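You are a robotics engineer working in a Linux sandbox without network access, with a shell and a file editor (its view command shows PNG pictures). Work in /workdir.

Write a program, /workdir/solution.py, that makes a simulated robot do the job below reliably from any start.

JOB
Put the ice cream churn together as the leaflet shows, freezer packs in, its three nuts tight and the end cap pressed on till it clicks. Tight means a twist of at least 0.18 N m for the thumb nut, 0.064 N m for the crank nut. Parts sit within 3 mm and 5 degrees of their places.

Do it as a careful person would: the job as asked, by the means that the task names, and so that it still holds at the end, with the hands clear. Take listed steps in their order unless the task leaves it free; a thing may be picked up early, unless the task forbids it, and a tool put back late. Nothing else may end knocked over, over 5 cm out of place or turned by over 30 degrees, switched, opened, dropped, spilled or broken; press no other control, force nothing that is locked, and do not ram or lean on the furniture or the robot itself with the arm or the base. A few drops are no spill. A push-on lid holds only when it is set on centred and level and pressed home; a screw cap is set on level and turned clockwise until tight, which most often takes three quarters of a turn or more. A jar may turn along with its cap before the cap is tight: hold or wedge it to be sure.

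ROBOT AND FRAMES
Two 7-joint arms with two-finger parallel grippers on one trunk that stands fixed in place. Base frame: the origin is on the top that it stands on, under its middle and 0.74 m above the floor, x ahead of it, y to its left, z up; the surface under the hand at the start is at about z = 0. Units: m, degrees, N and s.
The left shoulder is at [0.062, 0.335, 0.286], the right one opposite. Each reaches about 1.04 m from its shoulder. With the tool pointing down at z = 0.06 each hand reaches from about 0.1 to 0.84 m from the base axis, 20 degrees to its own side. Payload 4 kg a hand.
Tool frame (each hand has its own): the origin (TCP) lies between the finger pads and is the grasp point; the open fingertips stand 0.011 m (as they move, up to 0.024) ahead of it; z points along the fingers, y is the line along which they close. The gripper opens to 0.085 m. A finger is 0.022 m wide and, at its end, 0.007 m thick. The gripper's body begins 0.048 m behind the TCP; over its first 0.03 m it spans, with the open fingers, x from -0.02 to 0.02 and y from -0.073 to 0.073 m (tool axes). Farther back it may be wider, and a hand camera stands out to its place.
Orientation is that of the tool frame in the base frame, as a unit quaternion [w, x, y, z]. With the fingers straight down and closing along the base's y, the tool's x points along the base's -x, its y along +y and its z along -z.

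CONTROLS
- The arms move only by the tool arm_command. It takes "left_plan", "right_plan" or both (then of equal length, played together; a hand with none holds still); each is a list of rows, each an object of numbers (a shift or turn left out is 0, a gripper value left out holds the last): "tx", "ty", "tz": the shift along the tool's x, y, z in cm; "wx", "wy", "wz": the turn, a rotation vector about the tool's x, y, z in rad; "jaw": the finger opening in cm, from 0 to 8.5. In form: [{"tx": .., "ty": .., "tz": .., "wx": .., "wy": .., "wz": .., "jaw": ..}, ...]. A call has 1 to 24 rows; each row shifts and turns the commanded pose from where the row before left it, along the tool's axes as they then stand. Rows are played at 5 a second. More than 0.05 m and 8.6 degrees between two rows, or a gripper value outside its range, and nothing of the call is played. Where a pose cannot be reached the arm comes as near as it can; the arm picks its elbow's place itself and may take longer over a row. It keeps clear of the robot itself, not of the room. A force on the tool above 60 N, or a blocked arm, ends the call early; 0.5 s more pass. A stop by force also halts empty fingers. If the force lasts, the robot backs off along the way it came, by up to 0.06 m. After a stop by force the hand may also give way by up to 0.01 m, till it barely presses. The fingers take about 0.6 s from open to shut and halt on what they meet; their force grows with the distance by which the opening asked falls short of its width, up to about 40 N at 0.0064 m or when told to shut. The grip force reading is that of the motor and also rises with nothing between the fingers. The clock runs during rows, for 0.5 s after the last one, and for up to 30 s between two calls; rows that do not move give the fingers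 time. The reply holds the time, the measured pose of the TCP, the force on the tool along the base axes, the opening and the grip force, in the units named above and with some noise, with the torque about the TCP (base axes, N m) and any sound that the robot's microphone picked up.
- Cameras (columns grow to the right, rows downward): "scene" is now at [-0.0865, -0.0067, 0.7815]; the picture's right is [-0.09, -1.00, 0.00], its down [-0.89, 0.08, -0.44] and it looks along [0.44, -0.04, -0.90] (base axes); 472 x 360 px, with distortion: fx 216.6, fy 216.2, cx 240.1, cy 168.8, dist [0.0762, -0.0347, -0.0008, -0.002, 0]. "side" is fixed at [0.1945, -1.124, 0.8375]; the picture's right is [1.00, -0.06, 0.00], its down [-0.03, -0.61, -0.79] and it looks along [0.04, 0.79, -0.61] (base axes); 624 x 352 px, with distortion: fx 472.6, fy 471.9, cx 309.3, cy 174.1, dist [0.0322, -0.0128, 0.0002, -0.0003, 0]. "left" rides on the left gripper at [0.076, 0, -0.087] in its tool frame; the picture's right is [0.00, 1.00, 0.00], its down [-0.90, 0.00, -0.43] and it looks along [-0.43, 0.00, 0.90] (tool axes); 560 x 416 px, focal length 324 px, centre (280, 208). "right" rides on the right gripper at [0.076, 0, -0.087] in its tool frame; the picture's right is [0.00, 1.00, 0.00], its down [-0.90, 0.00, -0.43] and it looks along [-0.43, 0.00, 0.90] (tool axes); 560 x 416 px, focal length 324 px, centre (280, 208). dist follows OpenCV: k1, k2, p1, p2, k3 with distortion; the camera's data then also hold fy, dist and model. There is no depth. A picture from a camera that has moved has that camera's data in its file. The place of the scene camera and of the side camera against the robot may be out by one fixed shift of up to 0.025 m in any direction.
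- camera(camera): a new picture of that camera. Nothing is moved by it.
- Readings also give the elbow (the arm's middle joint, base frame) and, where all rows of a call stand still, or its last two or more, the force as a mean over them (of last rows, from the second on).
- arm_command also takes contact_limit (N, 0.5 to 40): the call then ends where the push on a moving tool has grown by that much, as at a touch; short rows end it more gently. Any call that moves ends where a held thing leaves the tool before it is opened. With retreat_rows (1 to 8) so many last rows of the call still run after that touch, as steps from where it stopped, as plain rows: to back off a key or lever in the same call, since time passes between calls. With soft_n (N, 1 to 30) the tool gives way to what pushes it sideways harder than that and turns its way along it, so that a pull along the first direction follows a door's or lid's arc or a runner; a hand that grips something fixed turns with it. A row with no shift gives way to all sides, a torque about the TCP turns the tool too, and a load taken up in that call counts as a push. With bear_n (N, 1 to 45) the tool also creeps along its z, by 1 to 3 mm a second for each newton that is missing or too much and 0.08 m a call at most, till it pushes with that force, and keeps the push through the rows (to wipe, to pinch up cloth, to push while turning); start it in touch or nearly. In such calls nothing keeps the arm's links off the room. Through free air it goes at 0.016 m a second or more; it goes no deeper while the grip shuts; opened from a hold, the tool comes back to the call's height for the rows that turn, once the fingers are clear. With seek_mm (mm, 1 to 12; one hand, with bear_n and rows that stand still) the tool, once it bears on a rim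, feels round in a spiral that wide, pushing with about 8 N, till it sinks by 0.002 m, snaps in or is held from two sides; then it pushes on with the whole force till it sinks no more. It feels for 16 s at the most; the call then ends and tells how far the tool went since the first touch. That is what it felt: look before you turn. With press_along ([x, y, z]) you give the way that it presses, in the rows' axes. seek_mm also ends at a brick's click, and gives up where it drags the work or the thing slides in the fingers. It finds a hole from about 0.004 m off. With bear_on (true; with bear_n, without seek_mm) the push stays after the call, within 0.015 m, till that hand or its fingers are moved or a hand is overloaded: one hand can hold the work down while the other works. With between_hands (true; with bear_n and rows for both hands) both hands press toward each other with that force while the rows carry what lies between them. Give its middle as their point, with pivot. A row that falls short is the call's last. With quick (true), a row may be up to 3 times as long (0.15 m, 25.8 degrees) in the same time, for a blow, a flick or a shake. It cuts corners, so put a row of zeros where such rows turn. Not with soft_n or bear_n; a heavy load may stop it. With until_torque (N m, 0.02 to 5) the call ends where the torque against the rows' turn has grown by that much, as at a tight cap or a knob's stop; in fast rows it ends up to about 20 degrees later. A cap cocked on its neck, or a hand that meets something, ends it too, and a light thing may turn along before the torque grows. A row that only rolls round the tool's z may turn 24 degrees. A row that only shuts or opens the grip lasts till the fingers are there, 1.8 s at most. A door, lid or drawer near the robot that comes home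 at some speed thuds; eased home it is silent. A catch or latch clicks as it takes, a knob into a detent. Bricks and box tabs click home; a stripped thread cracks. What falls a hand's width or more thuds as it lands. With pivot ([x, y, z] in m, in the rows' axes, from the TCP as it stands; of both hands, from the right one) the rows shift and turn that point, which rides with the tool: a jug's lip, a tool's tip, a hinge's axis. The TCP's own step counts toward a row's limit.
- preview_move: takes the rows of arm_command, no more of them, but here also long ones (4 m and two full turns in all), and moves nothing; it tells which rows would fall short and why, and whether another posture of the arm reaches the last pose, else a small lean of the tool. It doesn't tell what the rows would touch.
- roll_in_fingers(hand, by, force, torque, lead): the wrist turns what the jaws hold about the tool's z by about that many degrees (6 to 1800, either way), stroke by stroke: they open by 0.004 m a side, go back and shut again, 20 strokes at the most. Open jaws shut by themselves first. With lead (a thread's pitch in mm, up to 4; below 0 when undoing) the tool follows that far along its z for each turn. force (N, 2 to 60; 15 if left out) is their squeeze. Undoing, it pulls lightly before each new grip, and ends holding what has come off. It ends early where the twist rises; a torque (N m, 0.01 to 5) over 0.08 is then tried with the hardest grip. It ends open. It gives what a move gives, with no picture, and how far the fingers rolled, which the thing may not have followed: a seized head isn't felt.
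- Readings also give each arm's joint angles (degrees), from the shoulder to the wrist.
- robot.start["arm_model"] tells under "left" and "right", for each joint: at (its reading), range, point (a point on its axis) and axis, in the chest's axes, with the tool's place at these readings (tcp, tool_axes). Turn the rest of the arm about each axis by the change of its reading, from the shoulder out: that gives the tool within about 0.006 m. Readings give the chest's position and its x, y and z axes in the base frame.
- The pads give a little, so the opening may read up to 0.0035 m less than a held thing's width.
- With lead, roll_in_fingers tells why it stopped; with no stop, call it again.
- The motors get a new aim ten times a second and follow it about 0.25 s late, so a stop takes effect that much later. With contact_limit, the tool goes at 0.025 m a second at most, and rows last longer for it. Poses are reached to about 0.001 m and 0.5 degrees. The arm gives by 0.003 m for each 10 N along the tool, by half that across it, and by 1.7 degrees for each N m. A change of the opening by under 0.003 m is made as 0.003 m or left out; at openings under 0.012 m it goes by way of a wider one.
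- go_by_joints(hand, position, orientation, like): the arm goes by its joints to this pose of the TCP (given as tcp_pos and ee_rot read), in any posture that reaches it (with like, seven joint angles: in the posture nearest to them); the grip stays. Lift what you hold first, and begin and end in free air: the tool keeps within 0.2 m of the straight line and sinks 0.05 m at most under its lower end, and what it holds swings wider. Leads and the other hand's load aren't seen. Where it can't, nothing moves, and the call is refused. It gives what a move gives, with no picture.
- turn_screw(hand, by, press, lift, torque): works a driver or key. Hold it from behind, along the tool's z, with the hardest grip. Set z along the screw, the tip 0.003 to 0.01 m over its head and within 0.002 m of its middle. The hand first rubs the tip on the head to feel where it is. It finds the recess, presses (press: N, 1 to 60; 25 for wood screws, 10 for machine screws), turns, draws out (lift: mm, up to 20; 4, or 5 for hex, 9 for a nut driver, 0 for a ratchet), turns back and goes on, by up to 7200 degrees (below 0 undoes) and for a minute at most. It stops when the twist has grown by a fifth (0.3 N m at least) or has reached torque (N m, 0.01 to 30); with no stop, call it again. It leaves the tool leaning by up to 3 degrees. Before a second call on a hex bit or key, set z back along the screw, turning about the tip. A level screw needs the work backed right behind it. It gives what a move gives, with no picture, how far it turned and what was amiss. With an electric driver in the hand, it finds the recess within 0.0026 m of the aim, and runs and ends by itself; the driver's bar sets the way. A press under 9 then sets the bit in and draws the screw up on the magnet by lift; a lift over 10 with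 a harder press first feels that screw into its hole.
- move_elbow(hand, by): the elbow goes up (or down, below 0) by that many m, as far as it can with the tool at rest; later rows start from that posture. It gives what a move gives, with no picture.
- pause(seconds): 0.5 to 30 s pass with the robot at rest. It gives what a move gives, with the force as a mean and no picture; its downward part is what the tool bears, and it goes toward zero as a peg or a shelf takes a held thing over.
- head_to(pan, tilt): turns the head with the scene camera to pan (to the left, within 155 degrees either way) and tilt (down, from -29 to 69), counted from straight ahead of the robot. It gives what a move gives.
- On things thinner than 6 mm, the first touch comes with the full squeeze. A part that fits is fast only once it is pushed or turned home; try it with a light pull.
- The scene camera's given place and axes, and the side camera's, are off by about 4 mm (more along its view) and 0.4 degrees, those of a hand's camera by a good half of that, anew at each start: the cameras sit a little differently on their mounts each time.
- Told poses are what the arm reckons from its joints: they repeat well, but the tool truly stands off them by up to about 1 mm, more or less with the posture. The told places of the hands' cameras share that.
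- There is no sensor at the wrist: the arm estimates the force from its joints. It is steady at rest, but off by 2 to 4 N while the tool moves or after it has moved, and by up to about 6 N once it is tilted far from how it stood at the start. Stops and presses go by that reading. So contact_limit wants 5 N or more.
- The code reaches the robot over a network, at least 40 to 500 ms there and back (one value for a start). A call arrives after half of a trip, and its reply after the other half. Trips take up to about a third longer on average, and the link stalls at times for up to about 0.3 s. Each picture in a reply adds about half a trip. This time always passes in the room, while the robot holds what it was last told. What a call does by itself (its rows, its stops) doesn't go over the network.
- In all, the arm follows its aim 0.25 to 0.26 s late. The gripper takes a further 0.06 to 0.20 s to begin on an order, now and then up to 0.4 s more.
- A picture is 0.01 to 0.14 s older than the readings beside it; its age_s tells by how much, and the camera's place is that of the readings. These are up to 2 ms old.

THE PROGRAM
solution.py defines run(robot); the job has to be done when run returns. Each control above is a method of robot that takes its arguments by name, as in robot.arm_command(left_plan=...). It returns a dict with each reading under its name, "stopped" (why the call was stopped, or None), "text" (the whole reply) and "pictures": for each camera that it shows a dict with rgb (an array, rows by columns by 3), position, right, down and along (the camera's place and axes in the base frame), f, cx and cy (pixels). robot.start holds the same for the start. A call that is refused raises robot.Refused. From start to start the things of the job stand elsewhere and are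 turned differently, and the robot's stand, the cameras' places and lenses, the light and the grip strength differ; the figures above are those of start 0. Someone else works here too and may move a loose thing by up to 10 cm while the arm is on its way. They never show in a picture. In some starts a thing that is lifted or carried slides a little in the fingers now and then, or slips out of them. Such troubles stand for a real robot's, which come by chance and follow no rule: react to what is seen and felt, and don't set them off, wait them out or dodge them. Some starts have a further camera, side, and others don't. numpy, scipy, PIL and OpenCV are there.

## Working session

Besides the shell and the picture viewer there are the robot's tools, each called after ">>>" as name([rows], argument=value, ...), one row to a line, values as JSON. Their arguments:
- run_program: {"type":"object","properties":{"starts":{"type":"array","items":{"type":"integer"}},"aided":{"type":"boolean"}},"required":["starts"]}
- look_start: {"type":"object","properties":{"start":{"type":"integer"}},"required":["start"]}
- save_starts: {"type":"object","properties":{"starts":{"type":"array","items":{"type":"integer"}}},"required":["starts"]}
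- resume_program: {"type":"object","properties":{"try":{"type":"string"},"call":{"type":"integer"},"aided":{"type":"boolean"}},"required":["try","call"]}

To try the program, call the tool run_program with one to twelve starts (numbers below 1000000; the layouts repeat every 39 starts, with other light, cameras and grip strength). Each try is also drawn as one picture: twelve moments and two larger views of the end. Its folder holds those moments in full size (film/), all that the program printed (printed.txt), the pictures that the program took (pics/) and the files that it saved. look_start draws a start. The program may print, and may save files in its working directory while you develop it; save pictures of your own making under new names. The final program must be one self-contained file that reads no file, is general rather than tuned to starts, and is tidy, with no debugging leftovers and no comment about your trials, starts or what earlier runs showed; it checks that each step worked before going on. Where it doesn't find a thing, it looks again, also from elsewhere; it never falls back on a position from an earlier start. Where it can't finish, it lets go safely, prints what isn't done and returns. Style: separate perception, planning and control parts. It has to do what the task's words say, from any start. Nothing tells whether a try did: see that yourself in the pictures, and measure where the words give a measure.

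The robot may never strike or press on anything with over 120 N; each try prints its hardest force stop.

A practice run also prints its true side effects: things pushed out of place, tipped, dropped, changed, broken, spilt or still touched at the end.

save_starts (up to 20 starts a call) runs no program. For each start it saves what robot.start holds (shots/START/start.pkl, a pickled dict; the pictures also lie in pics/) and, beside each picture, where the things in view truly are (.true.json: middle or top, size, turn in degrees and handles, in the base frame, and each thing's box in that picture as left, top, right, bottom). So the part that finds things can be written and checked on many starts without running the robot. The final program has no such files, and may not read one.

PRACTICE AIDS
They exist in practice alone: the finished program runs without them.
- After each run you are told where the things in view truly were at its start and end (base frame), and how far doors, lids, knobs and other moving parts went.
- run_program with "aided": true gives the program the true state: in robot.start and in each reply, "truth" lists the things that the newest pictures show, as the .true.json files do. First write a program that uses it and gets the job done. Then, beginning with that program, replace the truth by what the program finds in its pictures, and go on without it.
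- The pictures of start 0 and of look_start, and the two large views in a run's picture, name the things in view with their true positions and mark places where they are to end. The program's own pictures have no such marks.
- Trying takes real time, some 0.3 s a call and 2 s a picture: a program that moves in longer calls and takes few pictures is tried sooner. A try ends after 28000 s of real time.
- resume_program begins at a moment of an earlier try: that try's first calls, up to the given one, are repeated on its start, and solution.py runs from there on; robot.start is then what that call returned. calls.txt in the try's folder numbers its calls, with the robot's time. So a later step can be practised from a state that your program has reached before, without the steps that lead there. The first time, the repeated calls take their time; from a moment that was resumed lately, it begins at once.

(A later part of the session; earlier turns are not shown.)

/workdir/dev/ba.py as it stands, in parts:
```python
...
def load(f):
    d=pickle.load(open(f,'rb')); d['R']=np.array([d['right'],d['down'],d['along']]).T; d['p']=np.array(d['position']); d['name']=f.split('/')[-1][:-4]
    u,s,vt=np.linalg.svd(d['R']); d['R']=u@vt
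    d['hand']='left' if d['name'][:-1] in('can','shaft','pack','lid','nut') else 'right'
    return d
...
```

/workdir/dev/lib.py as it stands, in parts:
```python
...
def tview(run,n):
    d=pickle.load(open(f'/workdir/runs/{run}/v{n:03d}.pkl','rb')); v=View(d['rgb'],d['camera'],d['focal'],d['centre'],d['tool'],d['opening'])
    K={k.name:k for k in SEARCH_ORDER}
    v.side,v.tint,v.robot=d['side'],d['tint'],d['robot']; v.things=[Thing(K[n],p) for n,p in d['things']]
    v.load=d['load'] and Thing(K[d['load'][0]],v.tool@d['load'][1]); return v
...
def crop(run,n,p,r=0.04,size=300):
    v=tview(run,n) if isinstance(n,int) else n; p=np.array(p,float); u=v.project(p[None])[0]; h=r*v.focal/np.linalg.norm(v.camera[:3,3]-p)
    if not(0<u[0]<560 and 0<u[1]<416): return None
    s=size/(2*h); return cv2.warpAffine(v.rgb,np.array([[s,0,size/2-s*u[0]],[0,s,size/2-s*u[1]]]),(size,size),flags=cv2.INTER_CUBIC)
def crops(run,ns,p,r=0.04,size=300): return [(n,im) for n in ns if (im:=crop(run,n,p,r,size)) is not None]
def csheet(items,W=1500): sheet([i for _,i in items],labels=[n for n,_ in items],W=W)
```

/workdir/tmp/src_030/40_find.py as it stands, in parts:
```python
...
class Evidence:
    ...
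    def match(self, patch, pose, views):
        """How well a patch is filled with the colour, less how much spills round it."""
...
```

View /workdir/tmp/m.png

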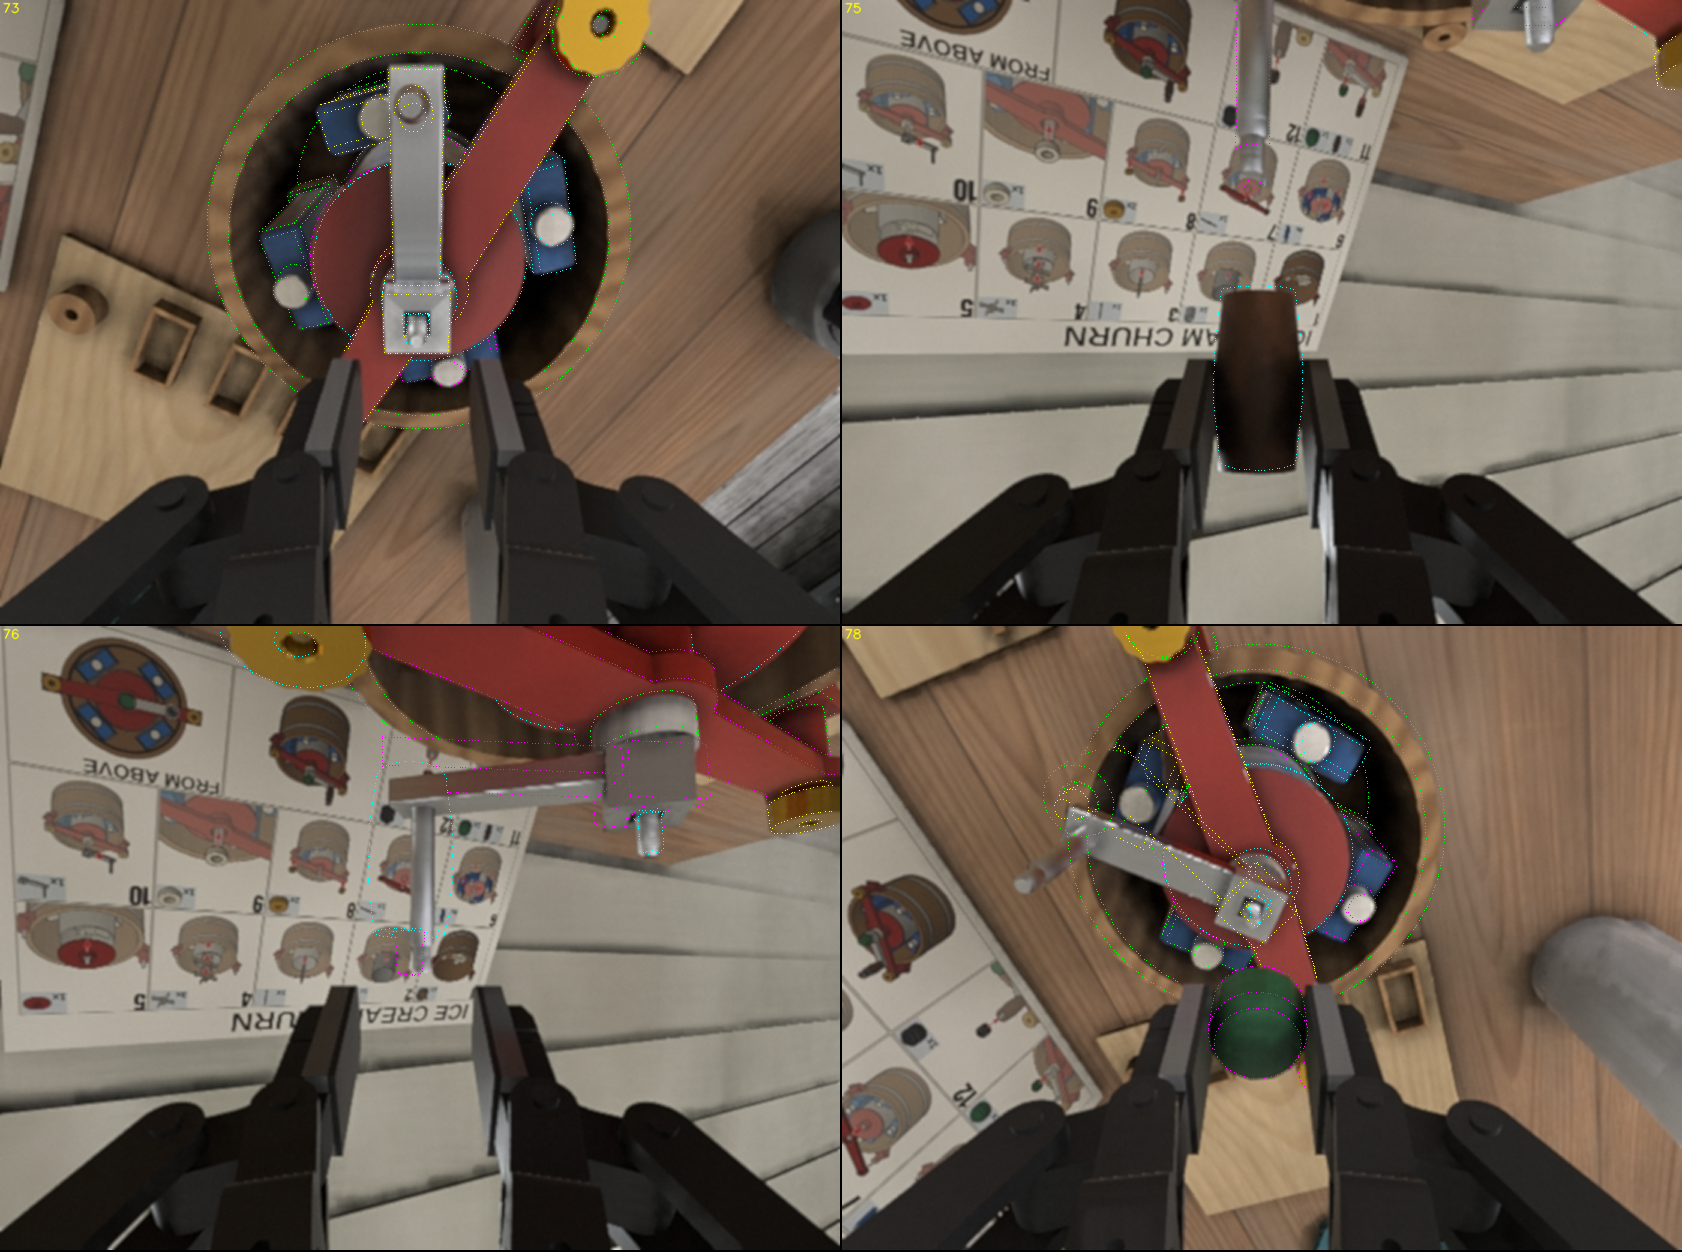

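```bash
cd /workdir; python - <<'E'
import glob,re,collections,numpy as np
S=collections.defaultdict(list); M=collections.defaultdict(list)
for f in sorted(glob.glob('runs/0[123]*/log.txt')):
    if int(f[5:8])<19: continue
    k=None
    for l in open(f):
        m=re.match(r'== step \d+ (.*) call',l)
        if m: k=m[1]
        m=re.match(r'  lower True short (\S+)',l)
        if m: S[k].append(float(m[1]))
        m=re.match(r'  measure v(\d+) .* sup (\S+) (\d+)',l)
        if m: M[k].append((float(m[2]),int(m[3]),f[5:-8],m[1]))
for k in S:
    s=sorted(S[k]); print(k,len(s),s[:4],np.median(s),s[-3:])
for k in M: print(k,sorted(M[k])[:6],np.median([m[0] for m in M[k]]))
E
for r in runs/0{19,27,30}_*; do awk -v r=$r '/^== step/{p=($3==16)} p&&/plan/{pl=$0} p&&/refit.* crank/&&!d{d=1; split(pl,a,"pitch"); print r, substr(a[2],1,5), $0}' $r/log.txt; done
```

```text
can 48 [-0.483, -0.202, -0.174, -0.154] 0.386 [0.805, 0.896, 0.959]
shaft 47 [-2.87, -2.56, -2.56, -2.35] 0.0549 [0.733, 1.31, 2.31]
paddle 140 [-17.0, -16.8, -0.783, -0.777] 0.1205 [1.1, 1.1, 1.54]
lid 46 [-0.41, -0.267, -0.205, -0.188] 0.3415 [0.804, 0.98, 1.12]
freezer pack 178 [-1.47, -1.35, -1.35, -1.31] -0.531 [0.702, 0.803, 1.09]
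bridge 40 [-0.796, -0.755, -0.388, -0.332] 0.07680000000000001 [0.7, 0.826, 0.92]
thumb nut 77 [3.34, 4.31, 4.32, 4.37] 5.31 [9.42, 9.48, 9.61]
bushing 35 [-1.74, -0.95, -0.814, -0.535] 0.397 [1.11, 1.26, 1.32]
crank 36 [-1.14, -1.08, -0.439, -0.403] 0.6825 [1.62, 1.77, 2.24]
crank grip 36 [-8.29, -5.01, -4.32, -4.25] -3.375 [-0.878, -0.837, -0.506]
crank nut 36 [5.18, 5.68, 5.87, 5.88] 6.205 [7.43, 7.55, 7.98]
end cap 35 [-1.97, -1.32, -1.3, -1.06] -0.287 [0.889, 1.46, 1.52]
can [(0.723, 446, '030_start124', '15'), (0.734, 452, '026_start116', '15'), (0.75, 445, '030_start139', '15'), (0.751, 450, '019_start81', '15'), (0.759, 447, '019_start80', '15'), (0.76, 439, '027_start134', '15')] 0.843
shaft [(0.494, 130, '019_start88', '18'), (0.703, 170, '030_start135', '18'), (0.705, 169, '030_start124', '19'), (0.712, 170, '030_start139', '18'), (0.716, 173, '026_start116', '18'), (0.72, 175, '019_start98', '18')] 0.8055000000000001
paddle [(0.452, 220, '030_start124', '25'), (0.515, 216, '027_start117', '25'), (0.524, 220, '030_start139', '25'), (0.537, 194, '030_start124', '22'), (0.546, 187, '019_start80', '22'), (0.549, 192, '026_start116', '24')] 0.673
lid [(0.7, 264, '019_start98', '32'), (0.712, 261, '030_start117', '31'), (0.714, 263, '027_start117', '31'), (0.716, 263, '030_start139', '31'), (0.719, 260, '019_start91', '32'), (0.722, 269, '030_start127', '33')] 0.7825
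freezer pack [(0.509, 169, '019_start80', '43'), (0.527, 176, '027_start117', '43'), (0.529, 173, '019_start98', '36'), (0.54, 172, '030_start135', '49'), (0.563, 179, '019_start98', '45'), (0.567, 180, '030_start117', '43')] 0.6815
bridge [(0.727, 255, '019_start98', '49'), (0.734, 282, '030_start135', '52'), (0.745, 286, '026_start109', '76'), (0.747, 279, '030_start136', '47'), (0.756, 367, '027_start134', '50'), (0.764, 345, '030_start117', '47')] 0.8095000000000001
thumb nut [(0.0, 99, '030_start136', '51'), (0.641, 77, '026_start108', '65'), (0.655, 77, '026_start108', '67'), (0.655, 79, '026_start108', '64'), (0.659, 78, '026_start108', '68'), (0.664, 79, '026_start108', '70')] 0.7655000000000001
bushing [(0.798, 110, '027_start121', '71'), (0.798, 117, '019_start98', '72'), (0.804, 112, '019_start81', '66'), (0.808, 113, '030_start139', '85'), (0.809, 110, '027_start145', '76'), (0.81, 113, '019_start91', '80')] 0.85
crank [(0.657, 339, '019_start98', '76'), (0.661, 281, '019_start92', '91'), (0.666, 357, '030_start139', '89'), (0.671, 355, '030_start117', '74'), (0.674, 271, '026_start115', '83'), (0.675, 355, '019_start91', '83')] 0.7264999999999999
crank grip [(0.39, 158, '030_start124', '76'), (0.671, 138, '019_start81', '72'), (0.683, 139, '030_start135', '85'), (0.694, 133, '030_start117', '77'), (0.696, 136, '030_start127', '76'), (0.702, 137, '019_start98', '79')] 0.7355
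crank nut [(0.657, 133, '030_start117', '85'), (0.657, 133, '030_start139', '102'), (0.665, 130, '019_start84', '87'), (0.689, 126, '021_start93', '19'), (0.694, 131, '030_start135', '95'), (0.694, 133, '030_start126', '100')] 0.731
end cap [(0.635, 102, '019_start81', '84'), (0.638, 102, '030_start139', '105'), (0.651, 103, '030_start117', '88'), (0.655, 102, '019_start91', '98'), (0.661, 101, '027_start134', '102'), (0.666, 96, '019_start80', '88')] 0.748
runs/019_start80  0 ho     refit v75 crank [0.2 0.7 -0.1][0.5 0.1 -0.1] sup 0.823 209
runs/019_start81  0 ho     refit v71 crank [0.6 -0.4 -0.0][-0.0 0.1 -0.2] sup 0.759 150
runs/019_start84  0 ho     refit v77 crank [-0.1 0.5 0.2][-0.3 0.1 -0.2] sup 0.693 147
runs/019_start86  0 ho     refit v82 crank [0.3 -1.4 -0.1][-0.0 -0.0 0.3] sup 0.794 211
runs/019_start91  0 ho     refit v85 crank [-0.5 -0.2 0.4][-0.1 0.7 0.3] sup 0.758 145
runs/019_start92  0 ho     refit v93 crank [-1.1 1.4 0.3][0.5 0.2 0.1] sup 0.804 317
runs/019_start93  0 ho     refit v88 crank [-1.5 -1.0 0.3][-0.6 0.2 -0.3] sup 0.79 314
runs/019_start96  0 ho     refit v75 crank [0.3 0.3 -0.1][0.2 0.0 0.2] sup 0.815 154
runs/019_start98  0 ho     refit v78 crank [0.6 -1.6 -0.1][-0.2 -0.0 0.1] sup 0.704 228
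runs/027_start121  0 ho     refit v77 crank [-1.0 1.1 0.1][0.3 0.1 0.0] sup 0.782 318
runs/027_start128  0 ho     refit v87 crank [0.1 -0.4 -0.0][0.1 -0.2 0.2] sup 0.803 159
runs/027_start134  0 ho     refit v81 crank [0.5 0.1 0.0][-0.2 -0.1 0.2] sup 0.765 214
runs/027_start143  0 ho     refit v111 crank [0.4 0.4 -0.1][0.1 -0.1 0.2] sup 0.77 155
runs/027_start145  0 ho     refit v82 crank [0.5 -1.2 -0.2][-0.3 -0.1 0.4] sup 0.728 227
runs/027_start147  60 h     refit v85 crank [-0.2 0.9 0.2][-0.2 0.2 -0.5] sup 0.838 110
runs/027_start148  -10      refit v78 crank [-0.5 -1.3 0.0][0.2 -0.4 1.6] sup 0.746 325
runs/027_start149  0 ho     refit v83 crank [-0.3 -0.8 0.5][-0.7 0.4 -0.9] sup 0.82 151
runs/027_start155  60 h     refit v101 crank [0.1 1.5 0.1][-0.0 0.1 -1.4] sup 0.777 117
runs/030_start117  0 ho     refit v76 crank [0.9 0.3 -0.0][-0.0 -0.0 0.6] sup 0.681 223
runs/030_start122  0 ho     refit v81 crank [-0.0 -0.2 0.1][0.1 0.1 0.2] sup 0.847 157
runs/030_start124  -60      refit v75 crank [2.4 2.8 0.6][1.1 0.2 -3.8] sup 0.558 161
runs/030_start126  0 ho     refit v91 crank [0.2 -0.3 0.1][-0.0 0.1 0.5] sup 0.757 213
runs/030_start127  0 ho     refit v75 crank [0.3 0.5 -0.1][0.0 -0.3 -0.2] sup 0.727 157
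runs/030_start130  0 ho     refit v80 crank [0.1 -1.2 -0.3][-0.3 -0.3 0.4] sup 0.803 162
runs/030_start132  0 ho     refit v82 crank [-1.1 -0.8 0.3][-0.2 0.5 -0.3] sup 0.798 317
runs/030_start135  0 ho     refit v84 crank [0.4 0.8 -0.2][0.4 -0.1 -0.0] sup 0.726 158
runs/030_start139  0 ho     refit v91 crank [0.6 -0.7 -0.1][-0.3 0.1 0.1] sup 0.712 224
runs/030_start141  0 ho     refit v78 crank [-1.4 1.7 0.3][0.6 0.1 -0.1] sup 0.712 323
runs/030_start150  0 ho     refit v76 crank [-0.6 0.7 0.8][1.0 0.8 0.0] sup 0.721 156
```

```bash
cd /workdir; awk '/^== step 12/{p=1} p&&!/refit/{print substr($0,1,200)}' runs/030_start136/log.txt | head -70
```

```text
== step 12 thumb nut call 254 t 474 real 688 rss 244
  plan left [300.9 656.1 15.0] pitch 0 hold 0 cost 0.553 final 0.3s
  update v48 thumb nut True [0.1 1.3 0.0][-0.0 -0.0 -0.0] tilt 2.97e-05 score 0.874
  plan left [301.1 657.4 15.0] pitch 0 hold 0 cost 0.374 final 0.2s
  close left w 25.7
  grip 262 w 25.7 [-0.6 0.4 0.1][-0.2 -0.3 0.4]
  inhand v49 [-1.1 -0.0 0.9][-0.0 -0.4 0.0] sup 0.776 144
  # 270 arm_ l {'contact_limit': 7} F [-0.5 0.6 1.5]  stopped in row 4 (left hand): the force on the tool changed by as much as was asked; the commanded pose now lies on the row's line, as far along a
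  lower True short 9.42 [0.1 0.1 9.4][0.1 -0.1 0.0]
  inhand v50 [0.4 0.1 -0.7][-0.0 -2.3 0.0] sup 0.76 135
  press 5 False [0.4 0.0 -0.1][-3.5 0.0 -88.1] [-0.4 0.8 1.6]
  # 275 arm_ l {} F [-0.4 1.1 1.3]  heard: thud
  # 277 roll l {'by': 540, 'force': 15, 'torque': 0.22, 'lead': 1.0} F [-0.8 0.9 2.5]  fingers rolled: 0.0|strokes: 0|stopped: the jaws are shut, and hold nothing
  roll (0 False) True [0.1 0.3 0.0][0.0 0.0 0.0] z 194 t 517
  measure v51 thumb nut [2.3 -0.4 -9.5][0.0 0.4 0.0] sup 0 99
  TROUBLE 280 v51 the thumb nut has fallen off
  found v55 thumb nut [507.1 136.7 7.0] tilt 5.93e-05 0.823
== step 12 thumb nut call 290 t 533 real 791 rss 245
  plan left [230.3 650.8 15.0] pitch 0 hold 0 cost 0.612 final 0.4s
  update v56 thumb nut True [-0.3 0.7 0.0][0.0 -0.0 0.0] tilt 0.000104 score 0.886
  plan left [230.0 651.5 15.0] pitch 0 hold 0 cost 0.428 final 0.2s
  close left w 26
  grip 297 w 26 [0.3 -0.4 0.1][-0.0 0.0 -0.0]
  inhand v57 [-0.5 -0.0 0.1][0.0 -0.0 0.0] sup 0.789 145
  # 305 arm_ l {'contact_limit': 7} F [1.0 1.8 1.7]  stopped in row 4 (left hand): the force on the tool changed by as much as was asked; the commanded pose now lies on the row's line, as far along as
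  lower True short 5.44 [-0.6 0.3 5.4][0.2 0.2 0.0]
  inhand v58 [-0.3 -0.0 -0.1][0.0 0.4 -0.0] sup 0.796 145
  press 5 False [-0.8 -0.4 -3.4][0.0 0.2 -88.2] [0.0 1.0 2.2]
  roll (540 False) True [-1.2 0.6 -1.1][-0.1 0.2 179.9] z 185 t 609
  roll (540 False) True [0.2 -0.2 -1.2][0.4 -0.5 -0.1] z 184 t 655
  roll (540 False) True [0.4 0.2 -2.5][0.4 -0.2 -0.5] z 181 t 702
  # 321 roll l {'by': 540, 'force': 15, 'torque': 0.22, 'lead': 1.0} F [-0.9 2.5 1.8]  fingers rolled: 362.0|strokes: 4|stopped: the twist at the wrist rose to the torque asked for
  roll (362 True) True [0.3 0.1 -0.4][0.6 0.0 37.1] z 184 t 744
  # 324 roll l {'by': 60, 'force': 15, 'torque': 0.29700000000000004, 'lead': 1.0} F [-1.3 1.8 1.3]  fingers rolled: 60.0|strokes: 1
  roll (60 False) True [-0.4 0.0 0.2][-0.4 -0.0 -59.9] z 184 t 753
  measure v63 thumb nut [0.7 -0.4 -1.5][0.2 -0.3 -0.0] sup 0.754 106
== step 13 thumb nut call 326 t 755 real 1334 rss 247
  plan right [507.1 136.7 7.0] pitch 0 hold 0 cost 3 final 0.3s
  update v64 thumb nut True [-2.4 -0.4 0.0][0.0 0.0 -0.0] tilt 9.14e-05 score 0.817
  plan right [504.6 136.3 7.0] pitch 0 hold 0 cost 0.855 final 0.3s
  close right w 25.2
  grip 336 w 25.2 [-0.2 0.6 -0.8][0.1 -0.2 0.2]
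  TROUBLE 339 v65 the thumb nut sits askew in the hand
  TROUBLE 339 v65 there is no room for the thumb nut
  TROUBLE 339 v65 there is no room for the thumb nut
  TROUBLE 339 v65 there is no room for the thumb nut
  TROUBLE 339 v65 there is no room for the thumb nut
  TROUBLE 339 v65 there is no room for the thumb nut
  TROUBLE 339 v65 there is no room for the thumb nut
  TROUBLE 339 v65 there is no room for the thumb nut
  TROUBLE 339 v65 there is no room for the thumb nut
  TROUBLE 339 v65 there is no room for the thumb nut
  TROUBLE 339 v65 there is no room for the thumb nut
== end 339 t 793 real 1385 rss 247
```

```bash
cd /workdir/dev; export OMP_NUM_THREADS=1 OPENBLAS_NUM_THREADS=1; python -c "
from lib import *
r='030_start136'
ims=[]
for n in (49,50,57,58,65):
    v=tview(r,n); ims.append((n,crop(r,n,v.load.middle,0.035,380)))
ims+=crops(r,[48],[.301,.657,.015],0.025,380)+crops(r,[55,64],[.505,.136,.007],0.025,380)
csheet(ims,W=1540)
"; cd ..; grep -A4 -B3 "lower True short [89]\.[0-9]* " runs/0{19,2?,30}_*/log.txt | grep -v refit | cut -c1-190; grep -n "THUMB_NUT\|^GRIP\|^CRANK_NUT\|^CAP\|STUDS" -A3 src/25_parts.py | head -90
```

```text
runs/019_start91/log.txt-  # 352 arm_ l {'contact_limit': 7} F [-1.2 -1.6 0.0]  stopped in row 2 (left hand): the force on the tool changed by as much as was asked; the commanded pose now li
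runs/019_start91/log.txt:  lower True short 8.84 [0.6 0.1 8.8][-0.3 0.2 0.0]
runs/019_start91/log.txt-  inhand v60 [0.2 0.0 -0.2][-0.0 -0.2 -0.0] sup 0.758 144
runs/019_start91/log.txt-  roll (540 False) True [-1.5 0.6 -0.1][0.3 -1.1 179.5] z 194 t 847
runs/019_start91/log.txt-  roll (540 False) True [0.0 -0.7 -1.3][0.3 -0.2 -0.3] z 190 t 896
runs/019_start91/log.txt-  roll (540 False) True [-0.5 0.2 -1.5][0.6 -0.5 -0.1] z 189 t 944
--
runs/019_start93/log.txt-  # 316 arm_ l {'contact_limit': 7} F [-0.2 -1.6 -2.5]  stopped in row 2 (left hand): the force on the tool changed by as much as was asked; the commanded pose now l
runs/019_start93/log.txt:  lower True short 8.39 [-0.9 0.1 8.4][0.0 0.3 -0.0]
runs/019_start93/log.txt-  inhand v57 [0.0 0.0 -0.0][-0.0 0.1 -0.0] sup 0.741 133
runs/019_start93/log.txt-  roll (540 False) True [-0.1 0.0 0.4][0.6 -1.1 -179.7] z 193 t 831
runs/019_start93/log.txt-  roll (540 False) True [0.3 0.1 -1.8][-0.2 -0.8 -0.5] z 189 t 881
runs/019_start93/log.txt-  roll (540 False) True [0.1 -0.7 -1.4][0.2 -0.3 0.0] z 188 t 930
--
runs/019_start93/log.txt-  # 364 arm_ l {'contact_limit': 7} F [-0.4 -1.1 -1.4]  stopped in row 2 (left hand): the force on the tool changed by as much as was asked; the commanded pose now l
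runs/019_start93/log.txt:  lower True short 8.44 [-0.5 0.5 8.4][0.4 -0.3 0.0]
runs/019_start93/log.txt-  inhand v68 [-0.0 -0.0 -0.0][0.0 -0.1 0.0] sup 0.734 143
runs/019_start93/log.txt-  roll (540 False) True [-0.6 0.0 -0.9][-0.3 -1.1 179.4] z 192 t 1.14e+03
runs/019_start93/log.txt-  roll (540 False) True [-0.3 -0.6 -1.4][-0.1 -0.3 179.6] z 190 t 1.2e+03
runs/019_start93/log.txt-  roll (540 False) True [-0.1 0.4 -1.7][0.1 -0.4 -0.4] z 188 t 1.25e+03
--
runs/026_start100/log.txt-  # 383 arm_ l {'contact_limit': 7} F [1.2 0.4 -0.3]  stopped in row 3 (left hand): the force on the tool changed by as much as was asked; the commanded pose now li
runs/026_start100/log.txt:  lower True short 8.14 [0.0 -0.0 8.1][0.3 -0.1 0.0]
runs/026_start100/log.txt-  inhand v69 [-1.2 0.0 -0.3][0.0 -0.3 -0.0] sup 0.761 148
runs/026_start100/log.txt-  roll (540 False) True [-0.5 1.5 -1.2][1.9 -1.4 -179.8] z 192 t 856
runs/026_start100/log.txt-  roll (540 False) True [0.1 -0.1 -1.7][0.3 -0.1 -0.5] z 189 t 904
runs/026_start100/log.txt-  roll (540 False) True [-1.2 0.6 -1.9][-0.2 0.2 -0.3] z 187 t 952
--
runs/026_start100/log.txt-  # 432 arm_ l {'contact_limit': 7} F [-1.4 1.1 1.5]  stopped in row 4 (left hand): the force on the tool changed by as much as was asked; the commanded pose now li
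runs/026_start100/log.txt:  lower True short 8.75 [0.3 0.5 8.7][0.2 0.2 -0.0]
runs/026_start100/log.txt-  inhand v81 [-0.3 0.1 0.3][0.1 -0.9 0.0] sup 0.717 145
runs/026_start100/log.txt-  roll (540 False) True [0.6 2.2 -0.4][-0.0 0.3 -0.2] z 194 t 1.17e+03
runs/026_start100/log.txt-  roll (540 False) True [-0.1 0.2 -1.5][-0.4 -0.4 -0.1] z 189 t 1.22e+03
runs/026_start100/log.txt-  roll (540 False) True [0.3 1.1 -0.8][-0.0 -0.9 -0.5] z 189 t 1.26e+03
--
runs/026_start108/log.txt-  # 384 arm_ l {'contact_limit': 7} F [1.0 0.8 -1.0]  stopped in row 3 (left hand): the force on the tool changed by as much as was asked; the commanded pose now li
runs/026_start108/log.txt:  lower True short 8.45 [-0.6 0.5 8.4][-0.1 -0.0 -0.0]
runs/026_start108/log.txt-  inhand v63 [-0.1 0.0 0.2][0.0 -0.4 0.0] sup 0.737 136
runs/026_start108/log.txt-  # 386 roll l {'by': 540, 'force': 15, 'torque': 0.22, 'lead': 1.0} F [1.5 0.2 -2.2]  heard: thud|fingers rolled: 240.0|strokes: 2|stopped: the grip shut on nothin
runs/026_start108/log.txt-  roll (240 False) True [-0.3 0.6 -2.2][0.0 -0.0 -60.2] z 192 t 835
--
runs/026_start114/log.txt-  # 423 arm_ l {'contact_limit': 7} F [-0.9 -1.0 -0.1]  stopped in row 4 (left hand): the force on the tool changed by as much as was asked; the commanded pose now 
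runs/026_start114/log.txt:  lower True short 8.32 [0.2 -0.3 8.3][-0.1 -0.0 0.0]
runs/026_start114/log.txt-  inhand v74 [0.2 0.1 -0.5][-0.0 -1.3 0.0] sup 0.771 138
runs/026_start114/log.txt-  roll (540 False) True [0.4 0.8 0.5][-1.0 2.6 179.8] z 195 t 1.18e+03
runs/026_start114/log.txt-  roll (540 False) True [1.1 -0.4 -0.3][0.1 0.2 -0.0] z 190 t 1.22e+03
runs/026_start114/log.txt-  roll (540 False) True [0.5 0.0 -1.6][0.4 0.2 -0.2] z 189 t 1.27e+03
--
runs/027_start121/log.txt-  # 308 arm_ r {'contact_limit': 7} F [-1.6 -0.7 1.2]  stopped in row 2 (right hand): the force on the tool changed by as much as was asked; the commanded pose now 
runs/027_start121/log.txt:  lower True short 9.61 [0.2 -0.2 9.6][-0.4 -0.1 -0.0]
runs/027_start121/log.txt-  inhand v53 [0.2 -0.0 -0.3][-0.0 0.1 -0.0] sup 0.764 143
runs/027_start121/log.txt-  press 5 False [1.2 -2.4 -5.2][0.0 -0.5 -88.4] [-1.5 -3.8 2.1]
runs/027_start121/log.txt-  roll (540 False) True [-0.7 -1.8 -0.6][1.2 -0.7 -179.9] z 189 t 671
runs/027_start121/log.txt-  roll (540 False) True [0.3 1.0 -1.0][-0.4 0.7 0.8] z 186 t 721
--
runs/030_start117/log.txt-  # 291 arm_ l {'contact_limit': 7} F [-5.3 1.6 1.4]  stopped in row 2 (left hand): the force on the tool changed by as much as was asked; the commanded pose now li
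runs/030_start117/log.txt:  lower True short 8.64 [0.6 -0.0 8.6][0.1 -0.4 -0.0]
runs/030_start117/log.txt-  inhand v52 [0.1 -0.0 -0.1][-0.0 -0.9 0.0] sup 0.768 136
runs/030_start117/log.txt-  press 5 False [-0.8 0.0 -7.3][0.2 1.4 -88.3] [-4.3 -1.5 0.2]
runs/030_start117/log.txt-  roll (540 False) True [-0.5 0.0 -1.5][-0.8 0.2 179.5] z 185 t 624
runs/030_start117/log.txt-  roll (540 False) True [-0.5 1.1 -0.9][-0.7 0.0 -0.3] z 184 t 671
--
runs/030_start127/log.txt-  # 337 arm_ r {'contact_limit': 7} F [-0.3 -0.4 0.4]  stopped in row 2 (right hand): the force on the tool changed by as much as was asked; the commanded pose now 
runs/030_start127/log.txt:  lower True short 9.38 [-0.3 0.4 9.4][-0.4 -0.3 -0.0]
runs/030_start127/log.txt-  inhand v62 [0.4 -0.0 -0.6][-0.0 -0.0 -0.0] sup 0.734 149
runs/030_start127/log.txt-  press 5 False [-1.9 -1.0 -4.9][-0.1 -0.2 -88.0] [-2.9 -1.2 1.4]
runs/030_start127/log.txt-  roll (540 False) True [-0.1 0.4 -2.1][-0.6 0.5 -0.0] z 187 t 958
runs/030_start127/log.txt-  roll (540 False) True [-0.6 0.1 -1.4][0.2 -0.5 -0.5] z 186 t 1.01e+03
--
runs/030_start132/log.txt-  # 322 arm_ l {'contact_limit': 7} F [-0.2 0.5 1.2]  stopped in row 2 (left hand): the force on the tool changed by as much as was asked; the commanded pose now li
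runs/030_start132/log.txt:  lower True short 8.03 [-0.1 0.5 8.0][-0.1 0.2 0.0]
runs/030_start132/log.txt-  inhand v56 [-0.0 -0.0 0.0][-0.0 -0.2 -0.0] sup 0.747 142
runs/030_start132/log.txt-  press 5 False [-2.1 0.1 -6.5][-0.4 0.2 -88.2] [0.2 -0.5 0.4]
runs/030_start132/log.txt-  roll (540 False) True [-1.3 0.6 -1.5][-0.3 -0.2 -0.6] z 184 t 759
runs/030_start132/log.txt-  roll (540 False) True [-0.5 0.8 -2.1][0.4 -0.4 -0.5] z 182 t 807
--
runs/030_start135/log.txt-  # 287 arm_ r {'contact_limit': 7} F [0.6 0.4 1.4]  stopped in row 2 (right hand): the force on the tool changed by as much as was asked; the commanded pose now li
runs/030_start135/log.txt:  lower True short 9.16 [0.1 -0.1 9.2][0.0 -0.1 -0.0]
runs/030_start135/log.txt-  inhand v55 [0.2 -0.0 -0.3][0.0 -0.2 -0.0] sup 0.696 146
runs/030_start135/log.txt-  press 5 False [-0.1 -1.1 -6.1][-0.1 -0.3 -88.5] [1.0 -1.7 0.5]
runs/030_start135/log.txt-  roll (540 False) True [-0.6 -1.1 -1.1][0.4 0.6 0.3] z 186 t 672
runs/030_start135/log.txt-  roll (540 False) True [0.5 -0.3 -1.8][-0.9 0.1 -0.4] z 184 t 721
--
runs/030_start136/log.txt-  # 270 arm_ l {'contact_limit': 7} F [-0.5 0.6 1.5]  stopped in row 4 (left hand): the force on the tool changed by as much as was asked; the commanded pose now li
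runs/030_start136/log.txt:  lower True short 9.42 [0.1 0.1 9.4][0.1 -0.1 0.0]
runs/030_start136/log.txt-  inhand v50 [0.4 0.1 -0.7][-0.0 -2.3 0.0] sup 0.76 135
runs/030_start136/log.txt-  press 5 False [0.4 0.0 -0.1][-3.5 0.0 -88.1] [-0.4 0.8 1.6]
runs/030_start136/log.txt-  # 275 arm_ l {} F [-0.4 1.1 1.3]  heard: thud
runs/030_start136/log.txt-  # 277 roll l {'by': 540, 'force': 15, 'torque': 0.22, 'lead': 1.0} F [-0.8 0.9 2.5]  fingers rolled: 0.0|strokes: 0|stopped: the jaws are shut, and hold nothing
--
runs/030_start141/log.txt-  # 308 arm_ l {'contact_limit': 7} F [-0.5 3.0 0.9]  stopped in row 2 (left hand): the force on the tool changed by as much as was asked; the commanded pose now li
runs/030_start141/log.txt:  lower True short 9.48 [0.3 -0.5 9.5][0.1 -0.1 -0.0]
runs/030_start141/log.txt-  inhand v60 [0.2 -0.0 -0.2][0.0 -0.3 0.0] sup 0.752 133
runs/030_start141/log.txt-  press 5 False [-1.7 -0.1 -6.8][-0.2 0.4 -88.0] [-3.7 0.1 0.7]
runs/030_start141/log.txt-  roll (540 False) True [-2.1 -1.4 -1.7][-0.5 0.6 -0.1] z 185 t 784
runs/030_start141/log.txt-  roll (540 False) True [-0.8 -0.1 -2.7][0.6 -0.4 -0.3] z 183 t 832
9:STUDS = [shift(104), shift(-104)]
10-HUB, CRANK_PIN = shift(z=150), shift(70)
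11-BOARD = 8.0
12-STAND = shift(122, -90)
--
22:    for stud, angle in zip(STUDS, (0, 180)):
23-        shape.lathe([(9.1, 126), (9.1, 150), (0, 150)], stud)
24-        shape.lathe([(3, 150), (3, 167), (2, 168), (0, 168)], stud, sides=16, smooth=(1,))
25-        shape.prism([(89, 100), (115.2, 120), (115.2, 126), (89, 126)], -12.9, 12.9,
--
71:    for hole, radius in zip([np.eye(4), *STUDS], (9.3, 5, 5)):
72-        shape.lathe([(radius, 8)], hole)
73-    return shape.finish(1)
74-
--
117:    for stud in STUDS:
118-        shape.box((11, 12.9), 120, 126, stud).lathe([(9.1, 126), (9.1, 150)], stud)
119-    return shape.finish(3)
120-
--
191:THUMB_NUT = Kind("thumb nut", draw_collar(3.7, 8.1, 4, 12.8, 14), "yellow", 0, 2, TUMBLED,
192-                 (Hold((0, 0, 9), 26, 6, 0),))
193-BUSHING = Kind("bushing", draw_collar(6, 9, 8.2, 14, 18), "pale", 0, 1, TUMBLED,
194-               (Hold((0, 0, 13.5), 28, 4, 30),))
--
198:GRIP = Kind("crank grip", draw_grip(), "brown", rests=(ON_SIDE,),
199-            holds=(Hold((0, 0, 27), 23.4, 11, 60), Hold((0, 0, 38), 22.6, 4),
200-                   Hold((0, 0, 8), 22.6, 18)))
201:CRANK_NUT = Kind("crank nut", draw_dome(3, 12.6, 13.2, 10.75, 17.3), "green", 0, 1, TUMBLED,
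202-                 (Hold((0, 0, 8), 25.6, 5, 0),))
203:CAP = Kind("end cap", draw_dome(3, 8.82, 11, 5.96, 14.2), "black", 0, 1, TUMBLED,
204-           (Hold((0, 0, 7), 18.1, 4.5, 0),
205-            *(Hold((0, 0, 5), 18.1, depth) for depth in (8, 10, 18))))
206-PACK_BOARD = Kind("pack board", draw_pack_board(), "plywood", 1, loose=False)
--
210:SEARCH_ORDER = (TUB, LEAFLET, PACK_BOARD, BRIDGE_BOARD, CAN, PACK, LID, BRIDGE, SHAFT, THUMB_NUT,
211-                CRANK_NUT, PADDLE, CRANK, BUSHING, GRIP, CAP)
```

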